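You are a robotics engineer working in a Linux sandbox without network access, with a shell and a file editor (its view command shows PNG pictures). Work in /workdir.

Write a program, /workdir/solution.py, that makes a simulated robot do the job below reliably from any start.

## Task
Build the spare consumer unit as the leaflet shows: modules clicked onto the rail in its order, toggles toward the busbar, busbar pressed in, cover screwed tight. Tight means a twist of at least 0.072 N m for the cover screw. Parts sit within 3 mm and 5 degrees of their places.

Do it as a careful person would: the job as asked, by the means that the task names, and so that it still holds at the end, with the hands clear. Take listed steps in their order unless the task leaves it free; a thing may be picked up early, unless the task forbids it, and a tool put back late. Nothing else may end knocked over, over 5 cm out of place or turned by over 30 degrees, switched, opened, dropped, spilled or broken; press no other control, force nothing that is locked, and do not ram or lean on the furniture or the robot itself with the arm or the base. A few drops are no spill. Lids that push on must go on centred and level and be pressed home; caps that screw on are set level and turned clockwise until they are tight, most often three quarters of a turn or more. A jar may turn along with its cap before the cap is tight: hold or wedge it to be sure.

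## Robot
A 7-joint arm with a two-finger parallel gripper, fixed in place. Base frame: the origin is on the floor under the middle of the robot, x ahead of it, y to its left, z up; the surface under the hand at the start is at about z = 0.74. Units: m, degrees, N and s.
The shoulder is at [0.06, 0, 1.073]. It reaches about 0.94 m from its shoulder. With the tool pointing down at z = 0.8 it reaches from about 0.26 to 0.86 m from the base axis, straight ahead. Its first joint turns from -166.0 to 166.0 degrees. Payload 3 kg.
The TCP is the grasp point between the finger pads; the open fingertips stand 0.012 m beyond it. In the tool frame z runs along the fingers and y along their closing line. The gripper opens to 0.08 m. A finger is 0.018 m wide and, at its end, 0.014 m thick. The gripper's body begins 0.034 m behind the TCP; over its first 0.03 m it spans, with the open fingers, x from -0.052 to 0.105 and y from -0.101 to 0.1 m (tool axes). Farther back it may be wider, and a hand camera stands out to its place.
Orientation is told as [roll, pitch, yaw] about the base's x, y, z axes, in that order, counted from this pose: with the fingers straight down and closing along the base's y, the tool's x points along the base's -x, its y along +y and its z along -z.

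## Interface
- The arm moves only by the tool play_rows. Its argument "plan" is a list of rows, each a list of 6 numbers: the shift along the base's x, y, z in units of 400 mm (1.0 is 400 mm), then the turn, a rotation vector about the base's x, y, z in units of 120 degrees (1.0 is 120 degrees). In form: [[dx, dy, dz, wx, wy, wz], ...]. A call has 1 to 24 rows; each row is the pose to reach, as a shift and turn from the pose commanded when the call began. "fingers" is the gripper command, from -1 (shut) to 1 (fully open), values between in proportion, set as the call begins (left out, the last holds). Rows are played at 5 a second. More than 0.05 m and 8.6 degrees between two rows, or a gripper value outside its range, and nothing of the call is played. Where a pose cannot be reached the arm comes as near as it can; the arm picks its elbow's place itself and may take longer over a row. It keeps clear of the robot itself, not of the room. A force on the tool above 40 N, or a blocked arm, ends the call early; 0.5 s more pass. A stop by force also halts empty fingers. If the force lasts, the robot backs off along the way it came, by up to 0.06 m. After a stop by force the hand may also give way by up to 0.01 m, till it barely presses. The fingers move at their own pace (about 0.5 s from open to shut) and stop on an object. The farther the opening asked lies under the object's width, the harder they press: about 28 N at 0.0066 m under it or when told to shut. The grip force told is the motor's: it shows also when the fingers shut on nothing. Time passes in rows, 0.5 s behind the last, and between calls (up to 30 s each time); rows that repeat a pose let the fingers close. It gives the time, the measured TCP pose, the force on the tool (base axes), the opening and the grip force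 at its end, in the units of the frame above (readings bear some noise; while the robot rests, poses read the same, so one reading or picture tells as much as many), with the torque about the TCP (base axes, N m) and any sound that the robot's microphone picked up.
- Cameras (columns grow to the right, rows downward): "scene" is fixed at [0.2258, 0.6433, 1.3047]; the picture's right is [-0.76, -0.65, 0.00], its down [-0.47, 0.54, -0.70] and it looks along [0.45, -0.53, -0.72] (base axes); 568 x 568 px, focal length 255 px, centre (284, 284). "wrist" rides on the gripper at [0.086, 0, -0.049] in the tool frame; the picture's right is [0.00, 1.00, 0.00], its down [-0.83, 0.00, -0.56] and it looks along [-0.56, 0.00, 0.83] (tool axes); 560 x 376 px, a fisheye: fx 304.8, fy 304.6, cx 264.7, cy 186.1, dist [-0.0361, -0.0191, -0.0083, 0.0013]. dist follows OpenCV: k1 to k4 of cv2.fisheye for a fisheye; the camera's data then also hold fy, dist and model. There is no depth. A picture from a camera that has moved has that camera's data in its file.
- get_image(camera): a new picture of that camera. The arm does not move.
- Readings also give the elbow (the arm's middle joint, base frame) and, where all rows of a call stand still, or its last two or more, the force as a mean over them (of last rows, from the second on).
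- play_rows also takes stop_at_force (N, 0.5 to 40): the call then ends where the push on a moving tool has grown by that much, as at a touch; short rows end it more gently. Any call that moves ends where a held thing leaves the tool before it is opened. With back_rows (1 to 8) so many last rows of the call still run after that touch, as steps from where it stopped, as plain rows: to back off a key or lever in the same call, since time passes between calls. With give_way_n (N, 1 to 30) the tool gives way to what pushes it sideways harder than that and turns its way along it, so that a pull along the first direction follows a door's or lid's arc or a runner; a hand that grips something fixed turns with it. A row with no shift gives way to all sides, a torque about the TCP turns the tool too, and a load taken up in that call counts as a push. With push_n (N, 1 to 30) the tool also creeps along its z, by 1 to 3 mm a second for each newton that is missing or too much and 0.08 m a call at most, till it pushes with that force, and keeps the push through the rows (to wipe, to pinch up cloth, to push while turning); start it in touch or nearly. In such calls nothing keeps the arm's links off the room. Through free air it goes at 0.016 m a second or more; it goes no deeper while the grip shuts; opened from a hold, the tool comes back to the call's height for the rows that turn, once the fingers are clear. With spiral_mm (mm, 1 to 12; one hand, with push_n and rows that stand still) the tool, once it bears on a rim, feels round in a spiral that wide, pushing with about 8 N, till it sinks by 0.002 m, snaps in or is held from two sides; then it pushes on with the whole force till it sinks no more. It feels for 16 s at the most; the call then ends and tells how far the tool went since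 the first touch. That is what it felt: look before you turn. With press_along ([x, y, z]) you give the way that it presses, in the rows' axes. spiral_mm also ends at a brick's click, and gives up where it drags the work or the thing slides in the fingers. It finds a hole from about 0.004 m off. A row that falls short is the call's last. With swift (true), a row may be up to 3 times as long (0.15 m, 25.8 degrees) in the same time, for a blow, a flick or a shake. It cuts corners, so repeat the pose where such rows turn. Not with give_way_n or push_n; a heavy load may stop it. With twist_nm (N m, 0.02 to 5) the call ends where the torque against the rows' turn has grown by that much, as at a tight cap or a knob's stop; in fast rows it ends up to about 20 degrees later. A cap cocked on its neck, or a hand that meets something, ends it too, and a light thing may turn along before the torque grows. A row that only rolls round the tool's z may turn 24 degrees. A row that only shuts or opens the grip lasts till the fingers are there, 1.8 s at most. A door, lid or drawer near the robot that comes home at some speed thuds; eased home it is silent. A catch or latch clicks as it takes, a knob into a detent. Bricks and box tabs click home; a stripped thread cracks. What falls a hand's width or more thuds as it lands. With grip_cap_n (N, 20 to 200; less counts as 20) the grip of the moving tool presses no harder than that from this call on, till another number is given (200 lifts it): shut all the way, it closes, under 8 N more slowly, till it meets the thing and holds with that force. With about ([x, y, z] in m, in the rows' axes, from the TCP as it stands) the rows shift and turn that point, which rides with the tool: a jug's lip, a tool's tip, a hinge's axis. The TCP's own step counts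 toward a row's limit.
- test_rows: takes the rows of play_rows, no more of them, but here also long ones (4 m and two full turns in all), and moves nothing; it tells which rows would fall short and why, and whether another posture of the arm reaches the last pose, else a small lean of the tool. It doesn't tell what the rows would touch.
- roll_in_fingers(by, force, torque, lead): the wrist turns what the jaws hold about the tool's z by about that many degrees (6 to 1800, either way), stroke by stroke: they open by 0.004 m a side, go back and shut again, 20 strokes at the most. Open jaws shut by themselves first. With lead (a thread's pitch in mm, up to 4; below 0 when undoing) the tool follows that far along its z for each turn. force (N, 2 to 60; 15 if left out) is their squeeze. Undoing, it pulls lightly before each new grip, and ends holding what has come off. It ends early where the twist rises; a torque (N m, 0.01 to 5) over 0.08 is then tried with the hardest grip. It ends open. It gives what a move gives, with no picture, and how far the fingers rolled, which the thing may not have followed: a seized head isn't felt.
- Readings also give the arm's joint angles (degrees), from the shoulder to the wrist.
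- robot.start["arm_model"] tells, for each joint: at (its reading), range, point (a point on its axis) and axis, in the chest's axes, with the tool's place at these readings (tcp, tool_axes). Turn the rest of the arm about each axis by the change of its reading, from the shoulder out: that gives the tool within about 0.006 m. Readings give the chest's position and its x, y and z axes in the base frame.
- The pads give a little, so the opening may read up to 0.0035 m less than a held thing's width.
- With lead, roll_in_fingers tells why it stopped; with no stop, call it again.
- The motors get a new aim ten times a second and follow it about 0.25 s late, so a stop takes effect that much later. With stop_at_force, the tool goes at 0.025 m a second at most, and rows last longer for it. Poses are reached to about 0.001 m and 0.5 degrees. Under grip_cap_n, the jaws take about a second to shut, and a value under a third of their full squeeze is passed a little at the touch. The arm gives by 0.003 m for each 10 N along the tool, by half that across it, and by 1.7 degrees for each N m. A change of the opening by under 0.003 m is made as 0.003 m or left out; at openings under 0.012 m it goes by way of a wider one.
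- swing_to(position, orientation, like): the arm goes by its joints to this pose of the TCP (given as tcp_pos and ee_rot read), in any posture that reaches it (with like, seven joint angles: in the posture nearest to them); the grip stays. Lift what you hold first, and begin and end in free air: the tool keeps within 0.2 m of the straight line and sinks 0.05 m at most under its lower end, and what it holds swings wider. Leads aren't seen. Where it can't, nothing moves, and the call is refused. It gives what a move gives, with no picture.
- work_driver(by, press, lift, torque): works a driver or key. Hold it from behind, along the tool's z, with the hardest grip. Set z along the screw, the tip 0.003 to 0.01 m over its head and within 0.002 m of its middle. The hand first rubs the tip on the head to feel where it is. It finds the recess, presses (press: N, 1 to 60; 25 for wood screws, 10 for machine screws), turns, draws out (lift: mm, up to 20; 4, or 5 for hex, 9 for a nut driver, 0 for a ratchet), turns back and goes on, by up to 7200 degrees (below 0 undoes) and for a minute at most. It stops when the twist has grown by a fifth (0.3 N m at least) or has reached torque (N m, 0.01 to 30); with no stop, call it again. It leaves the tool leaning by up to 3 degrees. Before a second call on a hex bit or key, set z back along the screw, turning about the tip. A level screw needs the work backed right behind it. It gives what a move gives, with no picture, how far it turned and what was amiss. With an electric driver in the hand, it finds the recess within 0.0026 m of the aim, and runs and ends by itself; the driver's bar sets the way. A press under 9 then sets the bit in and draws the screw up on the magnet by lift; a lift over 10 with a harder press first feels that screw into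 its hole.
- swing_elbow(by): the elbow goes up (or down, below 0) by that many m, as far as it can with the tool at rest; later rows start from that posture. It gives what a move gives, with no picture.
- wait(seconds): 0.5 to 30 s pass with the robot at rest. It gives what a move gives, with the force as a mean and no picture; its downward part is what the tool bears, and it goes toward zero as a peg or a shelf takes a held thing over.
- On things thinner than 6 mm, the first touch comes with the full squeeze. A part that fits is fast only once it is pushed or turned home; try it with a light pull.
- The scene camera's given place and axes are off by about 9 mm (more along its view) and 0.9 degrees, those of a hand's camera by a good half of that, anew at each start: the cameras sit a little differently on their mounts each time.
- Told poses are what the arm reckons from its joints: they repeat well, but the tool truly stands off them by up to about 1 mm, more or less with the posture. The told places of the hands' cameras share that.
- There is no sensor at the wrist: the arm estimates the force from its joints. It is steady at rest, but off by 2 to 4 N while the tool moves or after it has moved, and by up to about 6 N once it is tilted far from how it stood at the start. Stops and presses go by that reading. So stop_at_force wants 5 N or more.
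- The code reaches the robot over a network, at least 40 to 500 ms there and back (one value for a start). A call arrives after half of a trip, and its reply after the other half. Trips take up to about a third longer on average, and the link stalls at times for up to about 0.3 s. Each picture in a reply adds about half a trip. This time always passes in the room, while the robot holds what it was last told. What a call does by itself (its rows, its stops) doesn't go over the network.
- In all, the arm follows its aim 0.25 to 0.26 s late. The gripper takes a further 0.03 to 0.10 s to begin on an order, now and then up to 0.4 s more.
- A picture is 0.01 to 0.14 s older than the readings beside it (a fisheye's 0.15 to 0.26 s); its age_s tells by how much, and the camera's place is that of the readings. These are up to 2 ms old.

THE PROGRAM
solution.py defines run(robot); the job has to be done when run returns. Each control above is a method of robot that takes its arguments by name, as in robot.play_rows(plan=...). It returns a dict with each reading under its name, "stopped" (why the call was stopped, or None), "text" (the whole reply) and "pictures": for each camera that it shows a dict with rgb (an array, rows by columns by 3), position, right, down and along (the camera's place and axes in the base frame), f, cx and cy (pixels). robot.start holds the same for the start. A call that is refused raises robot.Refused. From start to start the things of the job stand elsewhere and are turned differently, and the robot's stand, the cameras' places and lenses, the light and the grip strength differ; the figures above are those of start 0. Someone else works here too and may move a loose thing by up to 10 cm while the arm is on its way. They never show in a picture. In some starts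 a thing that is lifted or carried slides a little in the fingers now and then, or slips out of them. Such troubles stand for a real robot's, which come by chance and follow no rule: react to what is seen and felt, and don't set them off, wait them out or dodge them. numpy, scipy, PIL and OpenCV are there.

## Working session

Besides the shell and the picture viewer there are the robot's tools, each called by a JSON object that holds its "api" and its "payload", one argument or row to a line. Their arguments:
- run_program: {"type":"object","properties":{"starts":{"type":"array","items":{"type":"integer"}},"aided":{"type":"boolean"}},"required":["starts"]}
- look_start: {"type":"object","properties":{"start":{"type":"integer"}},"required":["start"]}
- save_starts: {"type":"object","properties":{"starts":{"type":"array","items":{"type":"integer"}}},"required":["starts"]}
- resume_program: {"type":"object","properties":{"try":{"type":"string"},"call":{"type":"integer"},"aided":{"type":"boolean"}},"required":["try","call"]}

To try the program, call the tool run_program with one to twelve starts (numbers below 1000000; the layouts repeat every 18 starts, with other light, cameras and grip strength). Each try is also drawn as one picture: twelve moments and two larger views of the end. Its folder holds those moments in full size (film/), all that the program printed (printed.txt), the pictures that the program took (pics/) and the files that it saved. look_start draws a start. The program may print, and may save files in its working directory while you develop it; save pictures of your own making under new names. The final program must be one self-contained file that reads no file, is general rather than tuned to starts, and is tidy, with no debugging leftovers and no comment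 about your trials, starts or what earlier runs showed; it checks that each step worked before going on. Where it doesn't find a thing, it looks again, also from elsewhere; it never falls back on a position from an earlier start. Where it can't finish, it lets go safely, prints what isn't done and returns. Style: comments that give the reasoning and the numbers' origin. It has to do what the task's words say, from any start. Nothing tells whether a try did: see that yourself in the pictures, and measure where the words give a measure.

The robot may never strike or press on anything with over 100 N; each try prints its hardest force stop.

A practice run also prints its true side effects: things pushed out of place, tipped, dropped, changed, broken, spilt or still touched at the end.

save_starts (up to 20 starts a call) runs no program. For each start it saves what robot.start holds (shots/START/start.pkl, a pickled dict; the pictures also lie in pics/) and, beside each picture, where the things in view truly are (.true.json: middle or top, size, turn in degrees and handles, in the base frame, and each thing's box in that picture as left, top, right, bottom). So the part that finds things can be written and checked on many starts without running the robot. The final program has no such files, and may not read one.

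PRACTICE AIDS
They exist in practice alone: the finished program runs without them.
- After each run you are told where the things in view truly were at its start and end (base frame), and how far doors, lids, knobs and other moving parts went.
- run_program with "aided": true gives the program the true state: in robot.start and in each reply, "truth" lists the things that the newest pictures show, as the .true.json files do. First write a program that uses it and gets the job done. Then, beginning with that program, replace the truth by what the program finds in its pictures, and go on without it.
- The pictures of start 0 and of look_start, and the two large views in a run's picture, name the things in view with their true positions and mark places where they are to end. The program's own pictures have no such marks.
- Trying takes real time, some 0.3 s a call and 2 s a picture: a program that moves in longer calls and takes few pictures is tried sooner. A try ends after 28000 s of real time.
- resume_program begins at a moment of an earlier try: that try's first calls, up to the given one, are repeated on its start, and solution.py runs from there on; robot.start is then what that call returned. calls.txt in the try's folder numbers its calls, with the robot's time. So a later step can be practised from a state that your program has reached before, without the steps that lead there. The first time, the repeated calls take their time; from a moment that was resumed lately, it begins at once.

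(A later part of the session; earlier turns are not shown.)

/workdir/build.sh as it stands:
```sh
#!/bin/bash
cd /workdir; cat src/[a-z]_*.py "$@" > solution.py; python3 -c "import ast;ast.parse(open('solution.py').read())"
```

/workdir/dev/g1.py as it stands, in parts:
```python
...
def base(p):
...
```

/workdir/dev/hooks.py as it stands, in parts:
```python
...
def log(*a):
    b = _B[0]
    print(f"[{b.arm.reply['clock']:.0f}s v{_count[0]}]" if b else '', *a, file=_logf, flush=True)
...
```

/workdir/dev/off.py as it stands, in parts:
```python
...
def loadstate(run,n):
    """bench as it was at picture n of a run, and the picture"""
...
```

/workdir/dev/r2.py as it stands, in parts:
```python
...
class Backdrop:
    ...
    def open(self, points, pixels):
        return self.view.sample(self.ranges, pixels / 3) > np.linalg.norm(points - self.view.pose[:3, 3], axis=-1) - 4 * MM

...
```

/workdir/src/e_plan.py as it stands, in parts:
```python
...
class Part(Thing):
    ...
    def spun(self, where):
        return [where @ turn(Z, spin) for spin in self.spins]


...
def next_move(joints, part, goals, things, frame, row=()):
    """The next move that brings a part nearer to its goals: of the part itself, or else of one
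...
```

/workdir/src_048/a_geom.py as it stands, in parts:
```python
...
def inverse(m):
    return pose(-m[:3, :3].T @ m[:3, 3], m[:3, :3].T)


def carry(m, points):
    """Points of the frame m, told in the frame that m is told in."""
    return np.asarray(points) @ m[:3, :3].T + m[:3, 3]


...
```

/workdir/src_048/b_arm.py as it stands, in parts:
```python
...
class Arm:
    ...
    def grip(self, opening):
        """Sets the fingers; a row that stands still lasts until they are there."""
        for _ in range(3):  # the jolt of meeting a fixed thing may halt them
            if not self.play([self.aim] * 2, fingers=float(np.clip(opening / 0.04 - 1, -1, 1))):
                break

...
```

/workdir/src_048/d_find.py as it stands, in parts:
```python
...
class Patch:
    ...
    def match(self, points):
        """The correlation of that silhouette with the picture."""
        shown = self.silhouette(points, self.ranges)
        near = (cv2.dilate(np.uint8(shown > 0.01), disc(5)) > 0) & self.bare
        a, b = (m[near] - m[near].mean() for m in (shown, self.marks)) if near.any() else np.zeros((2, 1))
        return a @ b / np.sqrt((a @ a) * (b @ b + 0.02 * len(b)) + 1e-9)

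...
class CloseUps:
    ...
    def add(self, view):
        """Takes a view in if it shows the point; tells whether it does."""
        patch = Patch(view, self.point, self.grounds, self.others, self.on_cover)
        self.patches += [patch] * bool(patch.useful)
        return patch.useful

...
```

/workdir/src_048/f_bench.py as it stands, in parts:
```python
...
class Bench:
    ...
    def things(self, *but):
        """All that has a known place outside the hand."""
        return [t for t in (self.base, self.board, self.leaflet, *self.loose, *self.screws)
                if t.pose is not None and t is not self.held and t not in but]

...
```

```bash
cd /workdir && for d in runs/03[4-9]_* runs/04[0-7]_*; do n=$(wc -l < $d/calls.txt); echo "$(basename $d) calls=$n thuds=$(grep -c thud $d/log.txt 2>/dev/null) | $(grep -v '^clock' $d/printed.txt | tail -2 | tr '\n' ' ' | cut -c1-130)"; done
```

```text
034_start36 calls=1198 thuds=1 | The unit is built and both screws are tight. 
034_start38 calls=206 thuds=0 | Gave up: the cover screw has moved. Not done: main switch not mounted, safety switch not mounted, green breaker not mounted, red b
034_start41 calls=1117 thuds=0 | The unit is built and both screws are tight. 
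034_start44 calls=882 thuds=1 | Gave up: there is no way to take the cover screw. Not done: cover screw not mounted, cover screw not tight. 
034_start45 calls=1237 thuds=1 | Gave up: there is no way to take the cover screw. Not done: cover screw not mounted, cover screw not mounted. 
034_start47 calls=988 thuds=0 | Gave up: stopped in row 2: the arm was blocked (forearm on something outside); the commanded pose is now the measured one. Not don
034_start53 calls=760 thuds=1 | Gave up: there is no way to take the blank module. Not done: blank module not mounted, busbar not mounted, cover not mounted, cove
035_start38 calls=99 thuds=0 |     ~~~~~^^^^^^^^^^^^ TypeError: <lambda>() got an unexpected keyword argument 'spare' 
035_start44 calls=91 thuds=0 |     ~~~~~^^^^^^^^^^^^ TypeError: <lambda>() got an unexpected keyword argument 'spare' 
035_start47 calls=129 thuds=0 |     ~~~~~^^^^^^^^^^^^ TypeError: <lambda>() got an unexpected keyword argument 'spare' 
035_start53 calls=100 thuds=0 |     ~~~~~^^^^^^^^^^^^ TypeError: <lambda>() got an unexpected keyword argument 'spare' 
035_start55 calls=323 thuds=0 |     ~~~~~^^^^^^^^^^^^ TypeError: <lambda>() got an unexpected keyword argument 'spare' 
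035_start57 calls=103 thuds=0 |     ~~~~~^^^^^^^^^^^^ TypeError: <lambda>() got an unexpected keyword argument 'spare' 
035_start60 calls=441 thuds=0 |     ~~~~~^^^^^^^^^^^^ TypeError: <lambda>() got an unexpected keyword argument 'spare' 
036_start38 calls=850 thuds=1 | Gave up: the busbar can't be brought into a good grip. Not done: busbar not mounted, cover not mounted, cover screw not mounted, c
036_start44 calls=1148 thuds=0 | Gave up: the screw doesn't find its hole. Not done: cover screw not mounted, cover screw not tight. 
036_start47 calls=1720 thuds=0 | The unit is built and both screws are tight. 
036_start53 calls=1369 thuds=0 | The unit is built and both screws are tight. 
036_start55 calls=1157 thuds=0 | The unit is built and both screws are tight. 
036_start57 calls=549 thuds=0 | Gave up: there is no way to take the busbar. Not done: busbar not mounted, cover not mounted, cover screw not mounted, cover screw
036_start60 calls=632 thuds=0 | Gave up: the arm fell 24 mm and 0 degrees short. Not done: busbar not mounted, cover not mounted, cover screw not mounted, cover s
037_start57 calls=607 thuds=0 | cpu 13 clock 997.0 
038_start0 calls=177 thuds=0 | cpu 42 clock 305.1 
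038_start1 calls=175 thuds=0 | cpu 42 clock 265.3 
038_start10 calls=303 thuds=0 | cpu 69 clock 430.5 
038_start12 calls=240 thuds=0 | cpu 56 clock 346.8 
038_start13 calls=269 thuds=0 | cpu 52 clock 398.7 
038_start15 calls=442 thuds=0 | cpu 101 clock 697.3 
038_start7 calls=241 thuds=1 | cpu 48 clock 387.5 
039_start0 calls=507 thuds=0 | Gave up: there is no way to take the blue breaker. Not done: blue breaker not mounted, yellow breaker not mounted, yellow breaker 
039_start1 calls=1294 thuds=0 | The unit is built and both screws are tight. 
039_start13 calls=1239 thuds=0 | The unit is built and both screws are tight. 
039_start2 calls=1417 thuds=0 | The unit is built and both screws are tight. 
039_start6 calls=1548 thuds=0 | The unit is built and both screws are tight. 
039_start7 calls=4794 thuds=0 | Gave up: the cover screw can't be brought into a good grip. Not done: cover screw not mounted, cover screw not mounted. 
040_start19 calls=1091 thuds=0 | The unit is built and both screws are tight. 
040_start25 calls=1826 thuds=0 | The unit is built and both screws are tight. 
040_start30 calls=384 thuds=0 | Gave up: Singular matrix. Not done: blue breaker not mounted, yellow breaker not mounted, yellow breaker not mounted, blank module
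040_start32 calls=1034 thuds=1 | Gave up: stopped in row 6: the force on the tool passed its limit at 40 N (the readings are from after the stop); the commanded po
040_start34 calls=1341 thuds=0 | The unit is built and both screws are tight. 
040_start39 calls=1644 thuds=1 | Gave up: there is no way to take the screwdriver. Not done: cover screw not tight, screwdriver not put back. 
040_start62 calls=1316 thuds=0 | The unit is built and both screws are tight. 
041_start40 calls=1293 thuds=0 | The unit is built and both screws are tight. 
041_start42 calls=1283 thuds=0 | The unit is built and both screws are tight. 
041_start46 calls=1337 thuds=0 | The unit is built and both screws are tight. 
041_start48 calls=242 thuds=0 | Gave up: there is no way to take the cover screw. Not done: main switch not mounted, safety switch not mounted, green breaker not 
041_start51 calls=1415 thuds=0 | The unit is built and both screws are tight. 
041_start64 calls=1115 thuds=0 | The unit is built and both screws are tight. 
041_start67 calls=1055 thuds=0 | The unit is built and both screws are tight. 
042_start72 calls=1163 thuds=0 | The unit is built and both screws are tight. 
042_start74 calls=196 thuds=0 | Gave up: there is no way to take the cover screw. Not done: main switch not mounted, safety switch not mounted, green breaker not 
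042_start77 calls=1109 thuds=0 | The unit is built and both screws are tight. 
042_start81 calls=1139 thuds=0 | The unit is built and both screws are tight. 
042_start83 calls=1180 thuds=0 | The unit is built and both screws are tight. 
042_start84 calls=1562 thuds=0 | The unit is built and both screws are tight. 
042_start89 calls=1261 thuds=0 | The unit is built and both screws are tight. 
043_start74 calls=151 thuds=0 | rescued (-149.3,-119.9,3.6) up[0.2, 0.97, 0.17] yaw78.1 
044_start73 calls=1250 thuds=1 | The unit is built and both screws are tight. 
044_start75 calls=1278 thuds=2 | The unit is built and both screws are tight. 
044_start79 calls=1070 thuds=0 | The unit is built and both screws are tight. 
044_start80 calls=1138 thuds=2 | Gave up: the screwdriver is nowhere to be seen. Not done: cover screw not tight, cover screw not tight, screwdriver not put back. 
044_start86 calls=1200 thuds=0 | The unit is built and both screws are tight. 
044_start88 calls=1198 thuds=0 | The unit is built and both screws are tight. 
044_start92 calls=1564 thuds=0 | The unit is built and both screws are tight. 
045_start92 calls=944 thuds=0 | mounted True 
046_start92 calls=809 thuds=0 | mounted True 
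047_start100 calls=1391 thuds=0 | The unit is built and both screws are tight. 
047_start102 calls=1130 thuds=0 | The unit is built and both screws are tight. 
047_start105 calls=1339 thuds=0 | The unit is built and both screws are tight. 
047_start110 calls=1298 thuds=0 | The unit is built and both screws are tight. 
047_start94 calls=1363 thuds=0 | The unit is built and both screws are tight. 
047_start96 calls=1165 thuds=0 | The unit is built and both screws are tight. 
047_start98 calls=793 thuds=0 | Gave up: there is no way to take the busbar. Not done: busbar not mounted, cover not mounted, cover screw not mounted, cover screw
```

```bash
cd /workdir && W=190 ./lg 047_start98 800 1040 | grep -v -E "measure|sighting" | head -50
```

```text
[805s v92]   feel False (-129.4,99.6,59.0) y150 p0 F [-0.1  0.5  0.6]
[808s v92]   lowered (-128.2,99.4,37.7) yaw59.9 (-130.6,100.9,59.2) y150 p-0
[811s v93] take True w 0.0448
[815s v94] inspect [0. 0. 0.] [0. 0. 0.]
[815s v94]   align (0.6,-0.2,0.0) yaw0.1
[820s v94]   feel False (0.8,57.0,20.4) yaw0.2 F [-0.1  0.1  0. ]
[828s v94]   feel True (1.0,54.5,7.5) yaw0.1 F [-0.1  0.4 -0.1]
[834s v94]     ! heard: snap F [-0.2 -2.7 18. ] w 0.0448 q 
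[835s v94]   press True (0.7,53.9,6.2) up[0.01, -0.0, 1.0] yaw0.1 F [-0.6  0.2  0.2]
[838s v94] DONE mount_module yellow breaker catches 7
[842s v95] move yellow breaker (-114.4,245.3,37.6) yaw0.3 (-114.4,247.3,58.4) y90 p0 -> (0.5,71.8,44.2) yaw0.1 (0.5,73.8,64.9) y90 p0 w45 cost 0.0 FINAL
[851s v96]   feel False (-115.0,247.0,58.5) y91 p-0 F [-1.   0.   0.9]
[854s v96]   lowered (-114.5,245.4,37.7) yaw0.3 (-114.2,246.8,58.5) y91 p-0
[858s v97] take True w 0.0448
[861s v98] inspect [0. 0. 0.] [0. 0. 0.]
[861s v98]   align (0.2,0.2,0.0) yaw0.1
[866s v98]   feel False (-0.2,74.2,20.4) yaw-0.2 F [-0.3  0.7 -0.1]
[874s v98]   feel True (0.4,73.0,7.8) yaw-0.2 F [0.7 0.2 0.6]
[880s v98]     ! heard: snap F [ 1.8 -1.5 17.2] w 0.0448 q 
[881s v98]   press True (0.7,72.8,6.7) yaw-0.2 F [1.6 0.3 0.6]
[884s v98] DONE mount_module yellow breaker catches 8
[887s v99] move blank module (-114.4,340.4,34.0) yaw0.1 (-114.4,342.4,58.4) y90 p-0 -> (0.1,90.2,40.5) yaw0.1 (0.1,92.2,64.9) y90 p0 w45 cost 0.0 FINAL
[896s v100]   feel False (-115.5,342.8,58.5) y90 p0 F [-1.   0.2  0.7]
[900s v100]   lowered (-114.4,340.4,34.0) yaw0.1 (-114.3,341.8,58.8) y90 p0
[903s v101] take True w 0.0445
[907s v102] inspect [-0.  0. -0.] [0. 0. 0.]
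[907s v102]   align (0.5,0.3,0.0) yaw0.0
[912s v102]   feel False (0.8,93.3,19.9) yaw0.0 F [-0.8 -0.3  0.7]
[920s v102]   feel True (0.9,90.6,7.8) yaw0.0 F [-1.   0.4  0.5]
[926s v102]     ! heard: snap F [-2.6 -2.6 19.1] w 0.0445 q 
[927s v102]   press True (0.7,90.8,6.4) yaw0.0 F [-0.5  0.4  1.5]
[930s v102] DONE mount_module blank module catches 9
[934s v103] move busbar (-208.9,47.7,1.4) up[-0.94, 0.1, 0.34] yaw73.6 (-199.9,43.4,16.9) y-16 p30 -> (-203.4,50.0,-0.6) up[-0.47, -0.0, 0.88] yaw0.0 (-206.6,50.0,17.5) y-0 p-12 w28 cost 3.7
[940s v104] take False w 0.0395
[940s v104] move busbar (-208.6,47.8,0.3) up[-0.96, 0.1, 0.25] yaw73.5 (-198.3,43.2,14.8) y-16 p35 -> (-203.4,50.0,-0.6) up[-0.47, -0.0, 0.88] yaw0.0 (-206.6,50.0,17.5) y-0 p-12 w28 cost 4.9
[945s v105] take False w 0.0395
[945s v105] move busbar (-208.8,48.0,-0.4) up[-0.98, 0.1, 0.17] yaw73.5 (-197.2,43.2,13.5) y-17 p30 -> (-203.4,300.0,-0.6) up[-0.47, -0.0, 0.88] yaw0.0 (-206.9,300.0,17.8) y-0 p-22 w28 cost 
[954s v106]   feel False (-197.6,43.1,18.6) y-16 p28 F [-0.6  0.5 -1.2]
[958s v106]   feel True (-198.6,43.1,13.8) y-16 p29 F [ 0.3  0.8 -1.4]
[961s v106]   lowered (-208.7,48.0,0.5) up[-0.98, 0.1, 0.19] yaw73.5 (-197.4,42.4,14.9) y-16 p29
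[964s v107] take True w 0.0268
[968s v108] inspect [-0.  0. -0.] [0. 0. 0.]
[975s v108]   feel True (-209.2,300.6,-10.3) up[-0.47, 0.0, 0.88] yaw0.1 F [-0.6  0.6  1.9]
[981s v109] move busbar (-203.8,300.8,-0.6) up[-0.47, 0.0, 0.88] yaw0.2 (-204.9,300.8,18.4) y0 p3 -> (-35.0,9.3,54.7) yaw0.0 (-44.8,9.3,71.0) y0 p-25 w28 cost 0.3 FINAL
[986s v110] take False w 0.0397
[986s v110] move busbar (-205.6,301.3,-1.5) up[-0.68, -0.0, 0.74] yaw-0.1 (-201.9,301.3,17.2) y-0 p17 -> (-35.0,9.3,54.7) yaw0.0 (-44.8,9.3,71.0) y0 p-25 w28 cost 0.4 FINAL
[994s v111]   feel False (-201.0,301.5,17.1) y-0 p18 F [-0.2 -0.6 -1. ]
[998s v111]   lowered (-205.5,301.3,-1.6) up[-0.68, -0.0, 0.74] yaw-0.0 (-201.3,301.4,17.1) y-0 p18
[1001s v112] take True w 0.0268
[1023s v117] find busbar 0.59 (-204.6,301.8,-2.5) up[-0.9, 0.0, -0.44] yaw-89.9
```

```bash
cd /workdir && export OMP_NUM_THREADS=1 && ./build.sh && cat > dev/st6.py <<'EOF'
from fall import *
import re
for run in sys.argv[1:]:
    seen=set(); t0=time.time()
    for line in open(f'/workdir/runs/{run}/log.txt'):
        m=re.match(r'\[\d+s v(\d+)\] move (.+?) \((.+?),(.+?),.* cost ([\d.]+)( FINAL)?',line)
        if not m: continue
        n,name,cost=int(m[1]),m[2],float(m[5])
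        b,v=loadstate(run,n); b.held=None
        cands=[t for t in b.loose+b.screws if t.name==name and t.pose is not None]
        part=min(cands,key=lambda t:np.linalg.norm(carry(inverse(b.frame),t.middle)[:2]*1e3-(float(m[3]),float(m[4]))))
        if part.mounted or (name in seen and 'breaker' in name): continue
        seen.add(name)
        anchor=b.frame if part is b.driver else b.base.pose
        try:
            mv=next_move(b.arm.joints,part,part.spun(anchor@part.place),b.things(),b.frame); r=f'{mv.cost:.1f}{"F"*mv.final}{"p"*mv.grip.rough}{"s"*(mv.push is not None)}'
        except Trouble: r='NONE'
        print(f'{name[:7]}:{cost}{"F"*bool(m[6])}->{r}',end='  ',flush=True)
    print('\n',run,round(time.time()-t0))
EOF
(timeout 150 ./o st6.py 047_start102 047_start105 > /tmp/a.txt 2>&1 &); timeout 150 ./o st6.py 047_start96 047_start110; sleep 3; cat /tmp/a.txt; awk 'length>132{print FILENAME":"FNR": "length}' src/*.py
```

```text
main sw:0.0F->0.0F  safety :0.0F->0.0F  green b:0.0F->0.0F  red bre:0.0F->0.0F  blue br:0.0F->0.0F  yellow :0.0F->0.0F  blank m:0.0F->0.0F  busbar:18.8->18.8  busbar:4.3->4.3  busbar:0.3F->0.3F  busbar:0.3F->0.3F  cover:0.0F->0.0F  cover s:7.1->7.1  cover s:2.7F->2.7F  cover s:4.6->4.6p  cover s:2.4F->2.4F  screwdr:1.4F->1.4F  
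 047_start96 21
cover s:10.4->10.4p  main sw:0.0F->0.0F  safety :0.0F->0.0F  green b:0.0F->0.0F  red bre:0.0F->0.0F  blue br:0.0F->0.0F  yellow :0.0F->0.0F  blank m:0.0F->0.0F  blank m:0.0F->0.0F  busbar:9.9->9.6p  busbar:4.4->6.4p  busbar:9.0->4.4  busbar:4.7->4.7  busbar:0.3F->0.3F  cover:0.0F->0.0F  cover s:2.8F->2.8F  cover s:7.0->7.1  cover s:2.4F->2.4F  screwdr:1.4F->0.4F  screwdr:4.4->4.4  screwdr:0.4F->0.4F  
 047_start110 25
main sw:0.1F->0.1F  safety :4.5->4.5  safety :0.0F->0.0F  green b:0.0F->0.0F  red bre:0.0F->0.0F  blue br:0.0F->0.0F  yellow :9.7->9.6  blank m:0.0F->0.0F  busbar:4.7->4.7  busbar:0.3F->0.3F  busbar:0.3F->0.3F  cover s:5.1->5.1p  cover:0.0F->0.0F  cover s:9.3->9.4  cover s:5.2F->5.2F  cover s:6.5->6.5  cover s:1.4F->1.4F  screwdr:0.4F->0.4F  
 047_start102 30
main sw:11.5->11.5  main sw:4.7->4.7  main sw:0.0F->0.0F  green b:0.3->0.0F  
```

```bash
cd /workdir && pkill -f st6.py; rm -rf src_052 && cp -r src src_052 && ./build.sh dev/hooks.py
```

```text
(no output)
```

{"api": "run_program", "payload": {
  "starts": [111,112,113,114,115,116,117]
}}

```text
start 111: the program ran to its end; ended at 2183 s after 1490 calls; force stops 0; side effects: none; picture: runs/052_start111/film.png
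truly, at the start (base frame, m): front cover middle [0.674, -0.136, 0.778], turned 167.0 degrees; main switch middle [0.687, 0.458, 0.77], turned -6.0 degrees; safety switch middle [0.613, 0.53, 0.79], turned -90.0 degrees; forty amp breaker middle [0.483, 0.495, 0.79], turned -90.0 degrees; thirty-two amp breaker middle [0.613, 0.39, 0.79], turned -90.0 degrees; sixteen amp breaker middle [0.483, 0.585, 0.79], turned -90.0 degrees; sixteen amp breaker middle [0.483, 0.395, 0.79], turned -90.0 degrees; six amp breaker middle [0.483, 0.445, 0.79], turned -90.0 degrees; six amp breaker middle [0.613, 0.59, 0.79], turned -90.0 degrees; blank module middle [0.407, 0.516, 0.761], turned 144.0 degrees; busbar middle [0.435, 0.29, 0.756], turned 66.0 degrees; cover screw middle [0.483, 0.143, 0.756], turned 19.0 degrees; cover screw middle [0.435, -0.127, 0.756], turned 139.0 degrees; consumer unit board middle [0.548, 0.2, 0.754], turned -90.0 degrees; consumer unit base middle [0.598, 0.2, 0.787], turned -90.0 degrees
truly, at the end (base frame, m): front cover middle [0.599, 0.201, 0.814], turned 90.0 degrees; main switch middle [0.599, 0.12, 0.797], turned -90.0 degrees; safety switch middle [0.599, 0.156, 0.797], turned -90.0 degrees; forty amp breaker middle [0.599, 0.183, 0.797], turned -90.0 degrees; thirty-two amp breaker middle [0.599, 0.201, 0.797], turned -90.0 degrees; sixteen amp breaker middle [0.599, 0.237, 0.797], turned -90.0 degrees; sixteen amp breaker middle [0.599, 0.219, 0.797], turned -90.0 degrees; six amp breaker middle [0.599, 0.255, 0.797], turned -90.0 degrees; six amp breaker middle [0.599, 0.273, 0.797], turned -90.0 degrees; blank module middle [0.599, 0.291, 0.793], turned -90.0 degrees; cover screw middle [0.599, 0.088, 0.819], turned -80.0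 degrees; cross screwdriver middle [0.478, -0.085, 0.767], turned -91.0 degrees; consumer unit board middle [0.549, 0.2, 0.754], turned -90.0 degrees; consumer unit base middle [0.599, 0.201, 0.787], turned -90.0 degrees
truly, parts that move: bench leaf turns from 0 (shut) to 90 (open) degrees: -0 at the start, -0 to -0 on the way, -0 at the end
clock 2182 cpu 224 heard {'snap': 10, 'pop': 0}
The unit is built and both screws are tight.

start 112: the program ran to its end; ended at 1836 s after 1237 calls; force stops 0; side effects: none; picture: runs/052_start112/film.png
truly, at the start (base frame, m): front cover middle [0.563, 0.297, 0.778], turned -45.0 degrees; main switch middle [0.19, 0.682, 0.77], turned 88.0 degrees; safety switch middle [0.139, 0.739, 0.77], turned 80.0 degrees; forty amp breaker middle [0.062, 0.621, 0.79], turned -45.0 degrees; thirty-two amp breaker middle [0.228, 0.639, 0.79], turned -45.0 degrees; sixteen amp breaker middle [-0.001, 0.684, 0.79], turned -45.0 degrees; sixteen amp breaker middle [0.133, 0.55, 0.79], turned -45.0 degrees; six amp breaker middle [0.098, 0.585, 0.79], turned -45.0 degrees; six amp breaker middle [0.087, 0.78, 0.79], turned -45.0 degrees; blank module middle [0.03, 0.653, 0.786], turned -45.0 degrees; busbar middle [0.171, 0.432, 0.756], turned 21.0 degrees; cover screw middle [0.279, 0.327, 0.756], turned -25.0 degrees; cover screw middle [0.438, 0.189, 0.756], turned 154.0 degrees; consumer unit board middle [0.317, 0.458, 0.754], turned -45.0 degrees; consumer unit base middle [0.352, 0.494, 0.787], turned -45.0 degrees; consumer unit leaflet middle [0.482, 0.708, 0.873], turned -44.0 degrees
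truly, at the end (base frame, m): front cover middle [0.353, 0.495, 0.814], turned -45.0 degrees; main switch middle [0.41, 0.437, 0.797], turned -45.0 degrees; safety switch middle [0.385, 0.463, 0.797], turned -45.0 degrees; forty amp breaker middle [0.366, 0.482, 0.797], turned -45.0 degrees; thirty-two amp breaker middle [0.353, 0.495, 0.797], turned -45.0 degrees; sixteen amp breaker middle [0.327, 0.52, 0.797], turned -45.0 degrees; sixteen amp breaker middle [0.34, 0.507, 0.797], turned -45.0 degrees; six amp breaker middle [0.315, 0.533, 0.796], turned -45.0 degrees; six amp breaker middle [0.303, 0.545, 0.796], turned -45.0 degrees; blank module middle [0.289, 0.558, 0.793], turned -44.0 degrees; cover screw middle [0.433, 0.415, 0.819], turned -31.0 degrees; cross screwdriver middle [0.481, 0.206, 0.767], turned -46.0 degrees; consumer unit board middle [0.317, 0.459, 0.754], turned -45.0 degrees; consumer unit base middle [0.353, 0.495, 0.787], turned -45.0 degrees
truly, parts that move: bench leaf turns from 0 (shut) to 90 (open) degrees: -0 at the start, -0 to -0 on the way, -0 at the end
clock 1836 cpu 142 heard {'snap': 10, 'pop': 0}
The unit is built and both screws are tight.

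start 113: the program ran to its end; ended at 3307 s after 1772 calls; force stops 0; side effects: none; picture: runs/052_start113/film.png
truly, at the start (base frame, m): front cover middle [0.608, -0.088, 0.778], turned -90.0 degrees; main switch middle [0.584, 0.465, 0.77], turned -59.0 degrees; safety switch middle [0.613, 0.53, 0.79], turned -90.0 degrees; forty amp breaker middle [0.483, 0.495, 0.79], turned -90.0 degrees; thirty-two amp breaker middle [0.613, 0.39, 0.79], turned -90.0 degrees; sixteen amp breaker middle [0.483, 0.585, 0.79], turned -90.0 degrees; sixteen amp breaker middle [0.483, 0.395, 0.79], turned -90.0 degrees; six amp breaker middle [0.483, 0.445, 0.79], turned -90.0 degrees; six amp breaker middle [0.613, 0.59, 0.79], turned -90.0 degrees; blank module middle [0.42, 0.544, 0.761], turned 99.0 degrees; busbar middle [0.424, 0.13, 0.756], turned 121.0 degrees; cover screw middle [0.458, 0.345, 0.756], turned 9.0 degrees; cover screw middle [0.396, -0.078, 0.749], turned -161.0 degrees; cross screwdriver middle [0.483, -0.095, 0.767], turned -90.0 degrees
truly, at the end (base frame, m): front cover middle [0.6, 0.2, 0.814], turned -90.0 degrees; main switch middle [0.599, 0.12, 0.797], turned -90.0 degrees; safety switch middle [0.599, 0.156, 0.796], turned -90.0 degrees; forty amp breaker middle [0.599, 0.183, 0.797], turned -90.0 degrees; thirty-two amp breaker middle [0.599, 0.201, 0.797], turned -90.0 degrees; sixteen amp breaker middle [0.6, 0.219, 0.796], turned -90.0 degrees; sixteen amp breaker middle [0.599, 0.237, 0.797], turned -90.0 degrees; six amp breaker middle [0.599, 0.255, 0.796], turned -90.0 degrees; six amp breaker middle [0.599, 0.273, 0.797], turned -91.0 degrees; blank module middle [0.599, 0.291, 0.793], turned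 -90.0 degrees; cover screw middle [0.599, 0.088, 0.819], turned -68.0 degrees; cross screwdriver middle [0.578, -0.162, 0.767], turned 180.0 degrees; consumer unit base middle [0.599, 0.201, 0.787], turned -90.0 degrees; consumer unit board middle [0.549, 0.2, 0.754], turned -90.0 degrees; consumer unit leaflet middle [0.83, 0.235, 0.873], turned -87.0 degrees
truly, parts that move: bench leaf turns from 0 (shut) to 90 (open) degrees: -0 at the start, -0 to -0 on the way, -0 at the end
clock 3299 cpu 297 heard {'snap': 13, 'pop': 3}
Gave up: dev time cap.
Not done: screwdriver not put back.

start 114: the program ran to its end; ended at 2148 s after 1419 calls; force stops 0; side effects: none; picture: runs/052_start114/film.png
truly, at the start (base frame, m): front cover middle [0.374, -0.561, 0.778], turned -54.0 degrees; main switch middle [0.759, -0.108, 0.79], turned -135.0 degrees; safety switch middle [0.808, -0.058, 0.79], turned -135.0 degrees; forty amp breaker middle [0.692, 0.009, 0.79], turned -135.0 degrees; thirty-two amp breaker middle [0.709, -0.157, 0.79], turned -135.0 degrees; sixteen amp breaker middle [0.755, 0.072, 0.79], turned -135.0 degrees; sixteen amp breaker middle [0.621, -0.062, 0.79], turned -135.0 degrees; six amp breaker middle [0.656, -0.027, 0.79], turned -135.0 degrees; six amp breaker middle [0.851, -0.016, 0.79], turned -135.0 degrees; blank module middle [0.723, 0.041, 0.786], turned -135.0 degrees; busbar middle [0.543, -0.138, 0.756], turned 66.0 degrees; cover screw middle [0.501, -0.493, 0.749], turned -29.0 degrees; cover screw middle [0.235, -0.355, 0.755], turned 174.0 degrees
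truly, at the end (base frame, m): front cover middle [0.565, -0.283, 0.814], turned -135.0 degrees; main switch middle [0.508, -0.339, 0.797], turned -135.0 degrees; safety switch middle [0.533, -0.314, 0.797], turned -135.0 degrees; forty amp breaker middle [0.552, -0.295, 0.797], turned -135.0 degrees; thirty-two amp breaker middle [0.565, -0.282, 0.797], turned -135.0 degrees; sixteen amp breaker middle [0.59, -0.257, 0.797], turned -135.0 degrees; sixteen amp breaker middle [0.578, -0.269, 0.797], turned -136.0 degrees; six amp breaker middle [0.603, -0.244, 0.797], turned -135.0 degrees; six amp breaker middle [0.616, -0.231, 0.797], turned -135.0 degrees; blank module middle [0.629, -0.218, 0.793], turned -135.0 degrees; cover screw middle [0.485, -0.362, 0.819], turned -160.0 degrees; cross screwdriver middle [0.276, -0.411, 0.767], turned -135.0 degrees; consumer unit board middle [0.529, -0.246, 0.754], turned -135.0 degrees; consumer unit base middle [0.565, -0.282, 0.787], turned -135.0 degrees
truly, parts that move: bench leaf turns from 0 (shut) to 90 (open) degrees: -0 at the start, -0 to -0 on the way, -0 at the end
clock 2148 cpu 143 heard {'snap': 10, 'pop': 0}
The unit is built and both screws are tight.

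start 115: the program ran to its end; ended at 1658 s after 1135 calls; force stops 0; side effects: none; picture: runs/052_start115/film.png
truly, at the start (base frame, m): front cover middle [0.563, 0.368, 0.778], turned -45.0 degrees; main switch middle [0.179, 0.759, 0.79], turned -45.0 degrees; safety switch middle [0.13, 0.808, 0.79], turned -45.0 degrees; forty amp breaker middle [0.062, 0.692, 0.79], turned -45.0 degrees; thirty-two amp breaker middle [0.229, 0.709, 0.79], turned -45.0 degrees; sixteen amp breaker middle [-0.001, 0.755, 0.79], turned -45.0 degrees; sixteen amp breaker middle [0.133, 0.621, 0.79], turned -45.0 degrees; six amp breaker middle [0.098, 0.656, 0.79], turned -45.0 degrees; six amp breaker middle [0.087, 0.851, 0.79], turned -45.0 degrees; blank module middle [0.031, 0.723, 0.786], turned -45.0 degrees; busbar middle [0.322, 0.354, 0.756], turned 25.0 degrees; consumer unit board middle [0.317, 0.529, 0.754], turned -45.0 degrees
truly, at the end (base frame, m): front cover middle [0.352, 0.565, 0.814], turned -45.0 degrees; main switch middle [0.41, 0.508, 0.797], turned -45.0 degrees; safety switch middle [0.384, 0.533, 0.797], turned -46.0 degrees; forty amp breaker middle [0.365, 0.553, 0.797], turned -45.0 degrees; thirty-two amp breaker middle [0.353, 0.565, 0.797], turned -45.0 degrees; sixteen amp breaker middle [0.327, 0.591, 0.797], turned -45.0 degrees; sixteen amp breaker middle [0.34, 0.578, 0.797], turned -46.0 degrees; six amp breaker middle [0.315, 0.603, 0.796], turned -45.0 degrees; six amp breaker middle [0.302, 0.616, 0.797], turned -45.0 degrees; blank module middle [0.289, 0.629, 0.793], turned -45.0 degrees; cover screw middle [0.432, 0.485, 0.819], turned -83.0 degrees; cross screwdriver middle [0.483, 0.277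, 0.767], turned -46.0 degrees; consumer unit board middle [0.317, 0.529, 0.754], turned -45.0 degrees; consumer unit base middle [0.353, 0.565, 0.787], turned -45.0 degrees; consumer unit leaflet middle [0.556, 0.705, 0.873], turned -49.0 degrees
truly, parts that move: bench leaf turns from 0 (shut) to 90 (open) degrees: -0 at the start, -0 to -0 on the way, -0 at the end
clock 1658 cpu 111 heard {'snap': 11, 'pop': 1}
The unit is built and both screws are tight.

start 116: the program ran to its end; ended at 1826 s after 1149 calls; force stops 0; side effects: none; picture: runs/052_start116/film.png
truly, at the start (base frame, m): front cover middle [0.563, 0.368, 0.778], turned -45.0 degrees; main switch middle [0.164, 0.731, 0.77], turned -19.0 degrees; safety switch middle [0.15, 0.849, 0.77], turned 121.0 degrees; forty amp breaker middle [0.062, 0.692, 0.79], turned -45.0 degrees; thirty-two amp breaker middle [0.229, 0.709, 0.79], turned -45.0 degrees; sixteen amp breaker middle [-0.001, 0.755, 0.79], turned -45.0 degrees; sixteen amp breaker middle [0.133, 0.621, 0.79], turned -45.0 degrees; six amp breaker middle [0.098, 0.656, 0.79], turned -45.0 degrees; six amp breaker middle [0.087, 0.851, 0.79], turned -45.0 degrees; blank module middle [0.031, 0.723, 0.786], turned -45.0 degrees; busbar middle [0.171, 0.451, 0.753], turned 118.0 degrees; cover screw middle [0.344, 0.379, 0.755], turned -121.0 degrees; consumer unit board middle [0.317, 0.529, 0.754], turned -45.0 degrees; consumer unit base middle [0.352, 0.564, 0.787], turned -45.0 degrees; cross screwdriver middle [0.479, 0.274, 0.767], turned -45.0 degrees
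truly, at the end (base frame, m): front cover middle [0.351, 0.566, 0.814], turned -45.0 degrees; main switch middle [0.409, 0.508, 0.797], turned -45.0 degrees; safety switch middle [0.384, 0.533, 0.797], turned -45.0 degrees; forty amp breaker middle [0.365, 0.552, 0.797], turned -45.0 degrees; thirty-two amp breaker middle [0.352, 0.565, 0.797], turned -45.0 degrees; sixteen amp breaker middle [0.326, 0.591, 0.797], turned -45.0 degrees; sixteen amp breaker middle [0.339, 0.578, 0.797], turned -45.0 degrees; six amp breaker middle [0.314, 0.603, 0.796], turned -45.0 degrees; six amp breaker middle [0.301, 0.616, 0.797], turned -45.0 degrees; blank module middle [0.288, 0.629, 0.792], turned -44.0 degrees; cover screw middle [0.432, 0.485, 0.819], turned -98.0 degrees; cross screwdriver middle [0.481, 0.275, 0.767], turned -46.0 degrees; consumer unit board middle [0.317, 0.529, 0.754], turned -45.0 degrees; consumer unit base middle [0.352, 0.565, 0.787], turned -45.0 degrees; consumer unit leaflet middle [0.539, 0.705, 0.873], turned -39.0 degrees
truly, parts that move: bench leaf turns from 0 (shut) to 90 (open) degrees: -0 at the start, -0 to -0 on the way, -0 at the end
clock 1825 cpu 158 heard {'snap': 12, 'pop': 2}
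The unit is built and both screws are tight.

start 117: the program ran to its end; ended at 1617 s after 1194 calls; force stops 0; side effects: none; picture: runs/052_start117/film.png
truly, at the start (base frame, m): front cover middle [0.634, 0.368, 0.778], turned -45.0 degrees; main switch middle [0.297, 0.783, 0.77], turned 60.0 degrees; safety switch middle [0.2, 0.808, 0.79], turned -45.0 degrees; forty amp breaker middle [0.133, 0.692, 0.79], turned -45.0 degrees; thirty-two amp breaker middle [0.299, 0.709, 0.79], turned -45.0 degrees; sixteen amp breaker middle [0.069, 0.755, 0.79], turned -45.0 degrees; sixteen amp breaker middle [0.204, 0.621, 0.79], turned -45.0 degrees; six amp breaker middle [0.168, 0.656, 0.79], turned -45.0 degrees; six amp breaker middle [0.158, 0.851, 0.79], turned -45.0 degrees; blank module middle [0.101, 0.723, 0.786], turned -45.0 degrees; busbar middle [0.304, 0.416, 0.756], turned -40.0 degrees; consumer unit board middle [0.387, 0.529, 0.754], turned -45.0 degrees
truly, at the end (base frame, m): front cover middle [0.423, 0.564, 0.814], turned -45.0 degrees; main switch middle [0.48, 0.507, 0.797], turned -45.0 degrees; safety switch middle [0.454, 0.533, 0.797], turned -45.0 degrees; forty amp breaker middle [0.435, 0.552, 0.797], turned -45.0 degrees; thirty-two amp breaker middle [0.423, 0.564, 0.797], turned -45.0 degrees; sixteen amp breaker middle [0.397, 0.59, 0.797], turned -45.0 degrees; sixteen amp breaker middle [0.41, 0.577, 0.796], turned -45.0 degrees; six amp breaker middle [0.372, 0.615, 0.797], turned -45.0 degrees; six amp breaker middle [0.384, 0.603, 0.797], turned -45.0 degrees; blank module middle [0.359, 0.628, 0.793], turned -45.0 degrees; cover screw middle [0.502, 0.484, 0.819], turned -98.0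 degrees; cross screwdriver middle [0.553, 0.275, 0.767], turned -46.0 degrees; consumer unit board middle [0.387, 0.529, 0.754], turned -45.0 degrees; consumer unit base middle [0.423, 0.564, 0.787], turned -45.0 degrees; consumer unit leaflet middle [0.641, 0.649, 0.873], turned -45.0 degrees
clock 1617 cpu 121 heard {'snap': 10, 'pop': 0}
The unit is built and both screws are tight.
```

```bash
cd /workdir; for r in 111 112 113 114 115 116 117; do echo "== $r"; grep -E "TROUBLE|thud|crack|passed its limit|shoved" runs/052_start$r/log.txt | grep -v -E "mount_next|insert" | cut -c1-140 | head -30; done
```

```text
== 111
[159s v27] move TROUBLE stopped in row 9: the held thing left the tool; the commanded pose is now the measured one
[159s v27] travel TROUBLE stopped in row 9: the held thing left the tool; the commanded pose is now the measured one
[159s v27] rescue TROUBLE stopped in row 9: the held thing left the tool; the commanded pose is now the measured one
[351s v50] move TROUBLE stopped in row 4: the held thing left the tool; the commanded pose is now the measured one
[351s v50] travel TROUBLE stopped in row 4: the held thing left the tool; the commanded pose is now the measured one
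[351s v50] mount_module TROUBLE stopped in row 4: the held thing left the tool; the commanded pose is now the measured one
[1341s v147] move TROUBLE stopped in row 4: the held thing left the tool; the commanded pose is now the measured one
[1341s v147] travel TROUBLE stopped in row 4: the held thing left the tool; the commanded pose is now the measured one
[1341s v147] take TROUBLE stopped in row 4: the held thing left the tool; the commanded pose is now the measured one
[1640s v161] gauge TROUBLE the driver has slid in the fingers
[1640s v161] tighten TROUBLE the driver has slid in the fingers
[2119s v170] move TROUBLE stopped in row 13: the held thing left the tool; the commanded pose is now the measured one
[2119s v170] travel TROUBLE stopped in row 13: the held thing left the tool; the commanded pose is now the measured one
[2119s v170] put_back TROUBLE stopped in row 13: the held thing left the tool; the commanded pose is now the measured one
[2119s v170] return_driver TROUBLE stopped in row 13: the held thing left the tool; the commanded pose is now the measured one
== 112
== 113
[276s v32] lower_to TROUBLE the fingers met something on their way to the main switch
[276s v32] take TROUBLE the fingers met something on their way to the main switch
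[323s v36] lower_to TROUBLE the fingers met something on their way to the main switch
[323s v36] take TROUBLE the fingers met something on their way to the main switch
[678s v65] move TROUBLE stopped in row 4: the held thing left the tool; the commanded pose is now the measured one
[678s v65] take TROUBLE stopped in row 4: the held thing left the tool; the commanded pose is now the measured one
[1294s v118] take TROUBLE the cover screw has moved
[1294s v118] set_screw TROUBLE the cover screw has moved
[1699s v155]     ! heard: thud / stopped in row 7: the held thing left the tool; the commanded pose is now the measured one F [ 0.  -1.5  2.
[1699s v155] move TROUBLE stopped in row 7: the held thing left the tool; the commanded pose is now the measured one
[1699s v155] travel TROUBLE stopped in row 7: the held thing left the tool; the commanded pose is now the measured one
[1699s v155] gauge TROUBLE stopped in row 7: the held thing left the tool; the commanded pose is now the measured one
[1699s v155] tighten TROUBLE stopped in row 7: the held thing left the tool; the commanded pose is now the measured one
[1988s v169] gauge TROUBLE the driver has slid in the fingers
[1988s v169] tighten TROUBLE the driver has slid in the fingers
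[2671s v180] move TROUBLE stopped in row 16: the held thing left the tool; the commanded pose is now the measured one
[2671s v180] travel TROUBLE stopped in row 16: the held thing left the tool; the commanded pose is now the measured one
[2671s v180] put_back TROUBLE stopped in row 16: the held thing left the tool; the commanded pose is now the measured one
[2671s v180] return_driver TROUBLE stopped in row 16: the held thing left the tool; the commanded pose is now the measured one
[2945s v210] move TROUBLE stopped in row 10: the held thing left the tool; the commanded pose is now the measured one
[2945s v210] travel TROUBLE stopped in row 10: the held thing left the tool; the commanded pose is now the measured one
[2945s v210] take TROUBLE stopped in row 10: the held thing left the tool; the commanded pose is now the measured one
[2945s v210] return_driver TROUBLE stopped in row 10: the held thing left the tool; the commanded pose is now the measured one
[3160s v229] move TROUBLE stopped in row 9: the held thing left the tool; the commanded pose is now the measured one
[3160s v229] travel TROUBLE stopped in row 9: the held thing left the tool; the commanded pose is now the measured one
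[3160s v229] put_back TROUBLE stopped in row 9: the held thing left the tool; the commanded pose is now the measured one
[3160s v229] return_driver TROUBLE stopped in row 9: the held thing left the tool; the commanded pose is now the measured one
== 114
[998s v96] peck TROUBLE the screw doesn't find its hole
[998s v96] set_screw TROUBLE the screw doesn't find its hole
[1860s v126] gauge TROUBLE the driver has slid in the fingers
[1860s v126] tighten TROUBLE the driver has slid in the fingers
== 115
== 116
== 117
```

```bash
cd /workdir && grep -E "DONE|move " runs/052_start113/log.txt | cut -c1-200 | tail -48
```

```text
[982s v93] move blank module (-177.9,344.2,8.7) up[0.0, -1.0, 0.0] yaw16.7 (-185.6,369.6,17.5) y107 p35 -> (-140.0,300.0,34.0) up[-0.0, -0.0, 1.0] yaw60.0 (-132.4,295.6,60.5) y150 p-55 w45 cost 5.4 
[1033s v97] move blank module (-140.6,301.6,34.0) up[-0.0, 0.0, 1.0] yaw59.6 (-142.4,302.6,58.4) y150 p-0 -> (0.3,90.9,40.5) up[-0.0, -0.0, 1.0] yaw-0.1 (0.3,92.9,64.9) y90 p0 w45 cost 0.0 FINAL
[1085s v100] DONE mount_module blank module catches 9
[1090s v101] move busbar (-173.8,-70.3,4.2) up[-1.0, -0.0, 0.0] yaw120.9 (-161.4,-62.9,13.0) y-149 p0 -> (-203.4,350.0,-0.6) up[-0.47, -0.0, 0.88] yaw0.0 (-204.5,350.0,16.2) y-180 p62 w28 cost 7.9 
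[1147s v105] move busbar (-203.6,349.9,-0.6) up[-0.47, 0.0, 0.88] yaw0.2 (-204.6,349.9,18.4) y0 p3 -> (-35.6,9.4,54.7) up[-0.0, 0.0, 1.0] yaw-0.0 (-45.4,9.4,71.0) y-0 p-25 w28 cost 0.3 FINAL
[1153s v106] move busbar (-204.2,350.3,-1.2) up[-0.58, 0.0, 0.81] yaw0.3 (-202.7,350.2,17.8) y0 p11 -> (-35.6,9.4,54.7) up[-0.0, 0.0, 1.0] yaw-0.0 (-45.4,9.4,71.0) y-0 p-25 w28 cost 0.3 FINAL
[1212s v109] DONE mount_busbar busbar catches 10
[1221s v111] move cover (10.5,-287.5,25.7) up[-0.0, 0.0, 1.0] yaw-0.0 (56.5,-287.5,52.5) y90 p-0 -> (0.4,0.4,61.0) up[-0.0, -0.0, 1.0] yaw-0.0 (46.4,0.4,87.8) y90 p0 w11 cost 0.0 FINAL
[1271s v114] DONE mount_cover cover catches 10
[1284s v117] move cover screw (-140.4,146.5,3.7) up[-0.0, 0.99, 0.16] yaw-84.9 (-153.4,145.4,14.6) y5 p0 -> (-140.0,310.0,3.7) up[0.0, 0.99, 0.16] yaw-90.0 (-153.1,310.0,14.6) y0 p-0 w8 cost 5.9 
[1354s v130] move cover screw (-210.8,97.4,-8.3) up[-0.0, 0.99, 0.16] yaw27.5 (-210.8,97.4,0.8) y0 p-0 -> (-140.0,260.0,5.7) up[-0.0, 0.99, 0.16] yaw-2.5 (-140.0,260.0,14.8) y-30 p-0 w19 cost 5.3 
[1412s v135] move cover screw (-139.1,261.4,3.7) up[-0.0, 0.99, 0.16] yaw-5.5 (-140.3,248.3,14.6) y85 p-0 -> (-140.0,310.0,3.7) up[0.0, 0.99, 0.16] yaw-90.0 (-153.1,310.0,14.6) y0 p-0 w8 cost 5.7 
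[1461s v140] move cover screw (-140.9,311.7,3.7) up[-0.0, 0.99, 0.16] yaw-90.9 (-151.4,311.9,15.9) y179 p50 -> (0.5,113.4,76.0) up[-0.0, -0.0, 1.0] yaw-45.0 (7.8,120.7,88.2) y-135 p-31 w8 cost 1.5 FIN
[1533s v144] DONE set_screw cover screw catches 10
[1568s v149] move cover screw (-201.5,-277.5,-2.2) up[0.03, 0.38, 0.92] yaw117.4 (-194.7,-274.6,14.9) y27 p-9 -> (1.0,-113.5,76.0) up[0.0, -0.0, 1.0] yaw-109.8 (0.8,-113.4,94.6) y160 p-31 w8 cost 0.4 
[1648s v153] DONE set_screw cover screw catches 10
[1654s v154] move screwdriver (-114.3,-294.9,11.8) up[0.0, 1.0, 0.05] yaw179.4 (-113.5,-222.0,16.5) y89 p30 -> (-169.8,-69.7,61.8) up[-0.0, 0.84, 0.54] yaw180.0 (-169.8,-8.9,102.3) y90 p0 w32 cost 1.4
[1692s v155] DONE driver pivot 0.0315 (-169.7,-167.8,181.4) y90 p-1
[1696s v155] DONE driver take 0.0315 (-19.1,-172.6,205.2) y90 p-0
[1699s v155] move TROUBLE stopped in row 7: the held thing left the tool; the commanded pose is now the measured one
[1776s v162] DONE set_screw cover screw catches 10
[1793s v165] move screwdriver (-28.6,-129.3,81.8) up[-0.0, 0.98, 0.22] yaw-178.3 (-30.8,-58.3,98.6) y92 p20 -> (-169.8,-69.7,61.8) up[-0.0, 0.84, 0.54] yaw180.0 (-169.8,-8.9,102.3) y90 p0 w32 cost 0.2
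[1824s v166] DONE driver pivot 0.0315 (-170.7,-168.0,182.0) y90 p-1
[1828s v166] DONE driver take 0.0315 (-20.6,-173.1,205.6) y90 p-0
[2013s v169] DONE driver pivot 0.031 (-97.4,-227.4,24.3) y60 p30
[2021s v169] DONE driver put_back 0.0439 (-99.3,-229.0,74.6) y60 p30
[2048s v171] DONE set_screw cover screw catches 10
[2068s v174] move screwdriver (-140.1,-302.8,11.8) up[-0.0, 1.0, 0.05] yaw148.7 (-102.2,-240.5,16.5) y59 p30 -> (-169.8,-69.7,61.8) up[-0.0, 0.84, 0.54] yaw180.0 (-169.8,-8.9,102.3) y90 p0 w32 cost 0.
[2104s v175] DONE driver pivot 0.0315 (-169.1,-167.8,181.2) y90 p-1
[2109s v175] DONE driver take 0.0315 (-17.1,-172.1,205.6) y90 p0
[2388s v178] DONE driver tighten 0.0315 (2.6,114.6,275.2) y-44 p-0
[2666s v180] DONE driver tighten 0.0313 (1.4,-110.3,278.1) y-64 p-0
[2671s v180] move TROUBLE stopped in row 16: the held thing left the tool; the commanded pose is now the measured one
[2762s v191] move screwdriver (-24.9,-231.8,11.8) up[0.0, 1.0, 0.07] yaw96.1 (-37.7,-234.1,17.8) y0 p-0 -> (150.0,-470.0,1.8) up[-0.14, 0.99, 0.05] yaw6.2 (148.5,-457.2,8.1) y-90 p0 w22 cost 8.0 
[2864s v204] move screwdriver (147.1,-469.4,-0.2) up[-0.0, 1.0, 0.05] yaw-0.5 (146.4,-541.8,4.6) y90 p0 -> (-70.0,-490.0,-0.2) up[0.0, 1.0, 0.05] yaw-60.0 (-132.7,-526.2,4.6) y30 p0 w32 cost 3.7 
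[2916s v209] move screwdriver (-70.6,-489.9,-0.2) up[-0.0, 1.0, 0.05] yaw-59.8 (-133.5,-526.7,4.5) y-150 p30 -> (-169.8,-69.7,61.8) up[-0.0, 0.84, 0.54] yaw180.0 (-169.8,-8.9,102.3) y90 p0 w32 cost 0.
[2945s v210] move TROUBLE stopped in row 10: the held thing left the tool; the commanded pose is now the measured one
[3011s v221] move screwdriver (-122.0,-367.3,14.7) up[-0.0, 0.99, 0.15] yaw-19.5 (-146.1,-435.4,26.1) y-109 p25 -> (-169.8,-69.7,61.8) up[-0.0, 0.84, 0.54] yaw180.0 (-169.8,-8.9,102.3) y90 p0 w32 cost
[3053s v222] DONE driver pivot 0.0315 (-169.7,-167.8,180.8) y90 p-0
[3058s v222] DONE driver take 0.0315 (-17.4,-172.3,204.3) y90 p0
[3074s v222] DONE driver pivot 0.0317 (-103.8,-237.9,20.5) y60 p31
[3081s v222] DONE driver put_back 0.0446 (-104.5,-238.7,68.4) y60 p30
[3118s v228] move screwdriver (-137.2,-301.0,11.8) up[-0.0, 1.0, 0.05] yaw148.9 (-99.5,-238.6,16.5) y59 p30 -> (-169.8,-69.7,61.8) up[-0.0, 0.84, 0.54] yaw180.0 (-169.8,-8.9,102.3) y90 p0 w32 cost 2.4
[3152s v229] DONE driver pivot 0.0315 (-169.3,-168.0,182.4) y90 p-1
[3157s v229] DONE driver take 0.0315 (-17.3,-171.9,205.9) y90 p-0
[3160s v229] move TROUBLE stopped in row 9: the held thing left the tool; the commanded pose is now the measured one
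[3248s v240] move screwdriver (-98.9,-233.0,11.8) up[-0.0, 1.0, 0.05] yaw162.6 (-89.2,-202.1,14.5) y73 p-0 -> (-20.0,-360.0,11.8) up[-0.0, 1.0, 0.05] yaw90.0 (12.5,-360.0,14.5) y0 p0 w28 cost 5.4 
[3297s v245] move screwdriver (-19.8,-361.1,11.4) up[0.0, 1.0, 0.07] yaw89.3 (52.9,-362.0,17.6) y-1 p29 -> (-169.8,-69.7,61.8) up[-0.0, 0.84, 0.54] yaw180.0 (-169.8,-8.9,102.3) y90 p0 w32 cost 0.3 FIN
```

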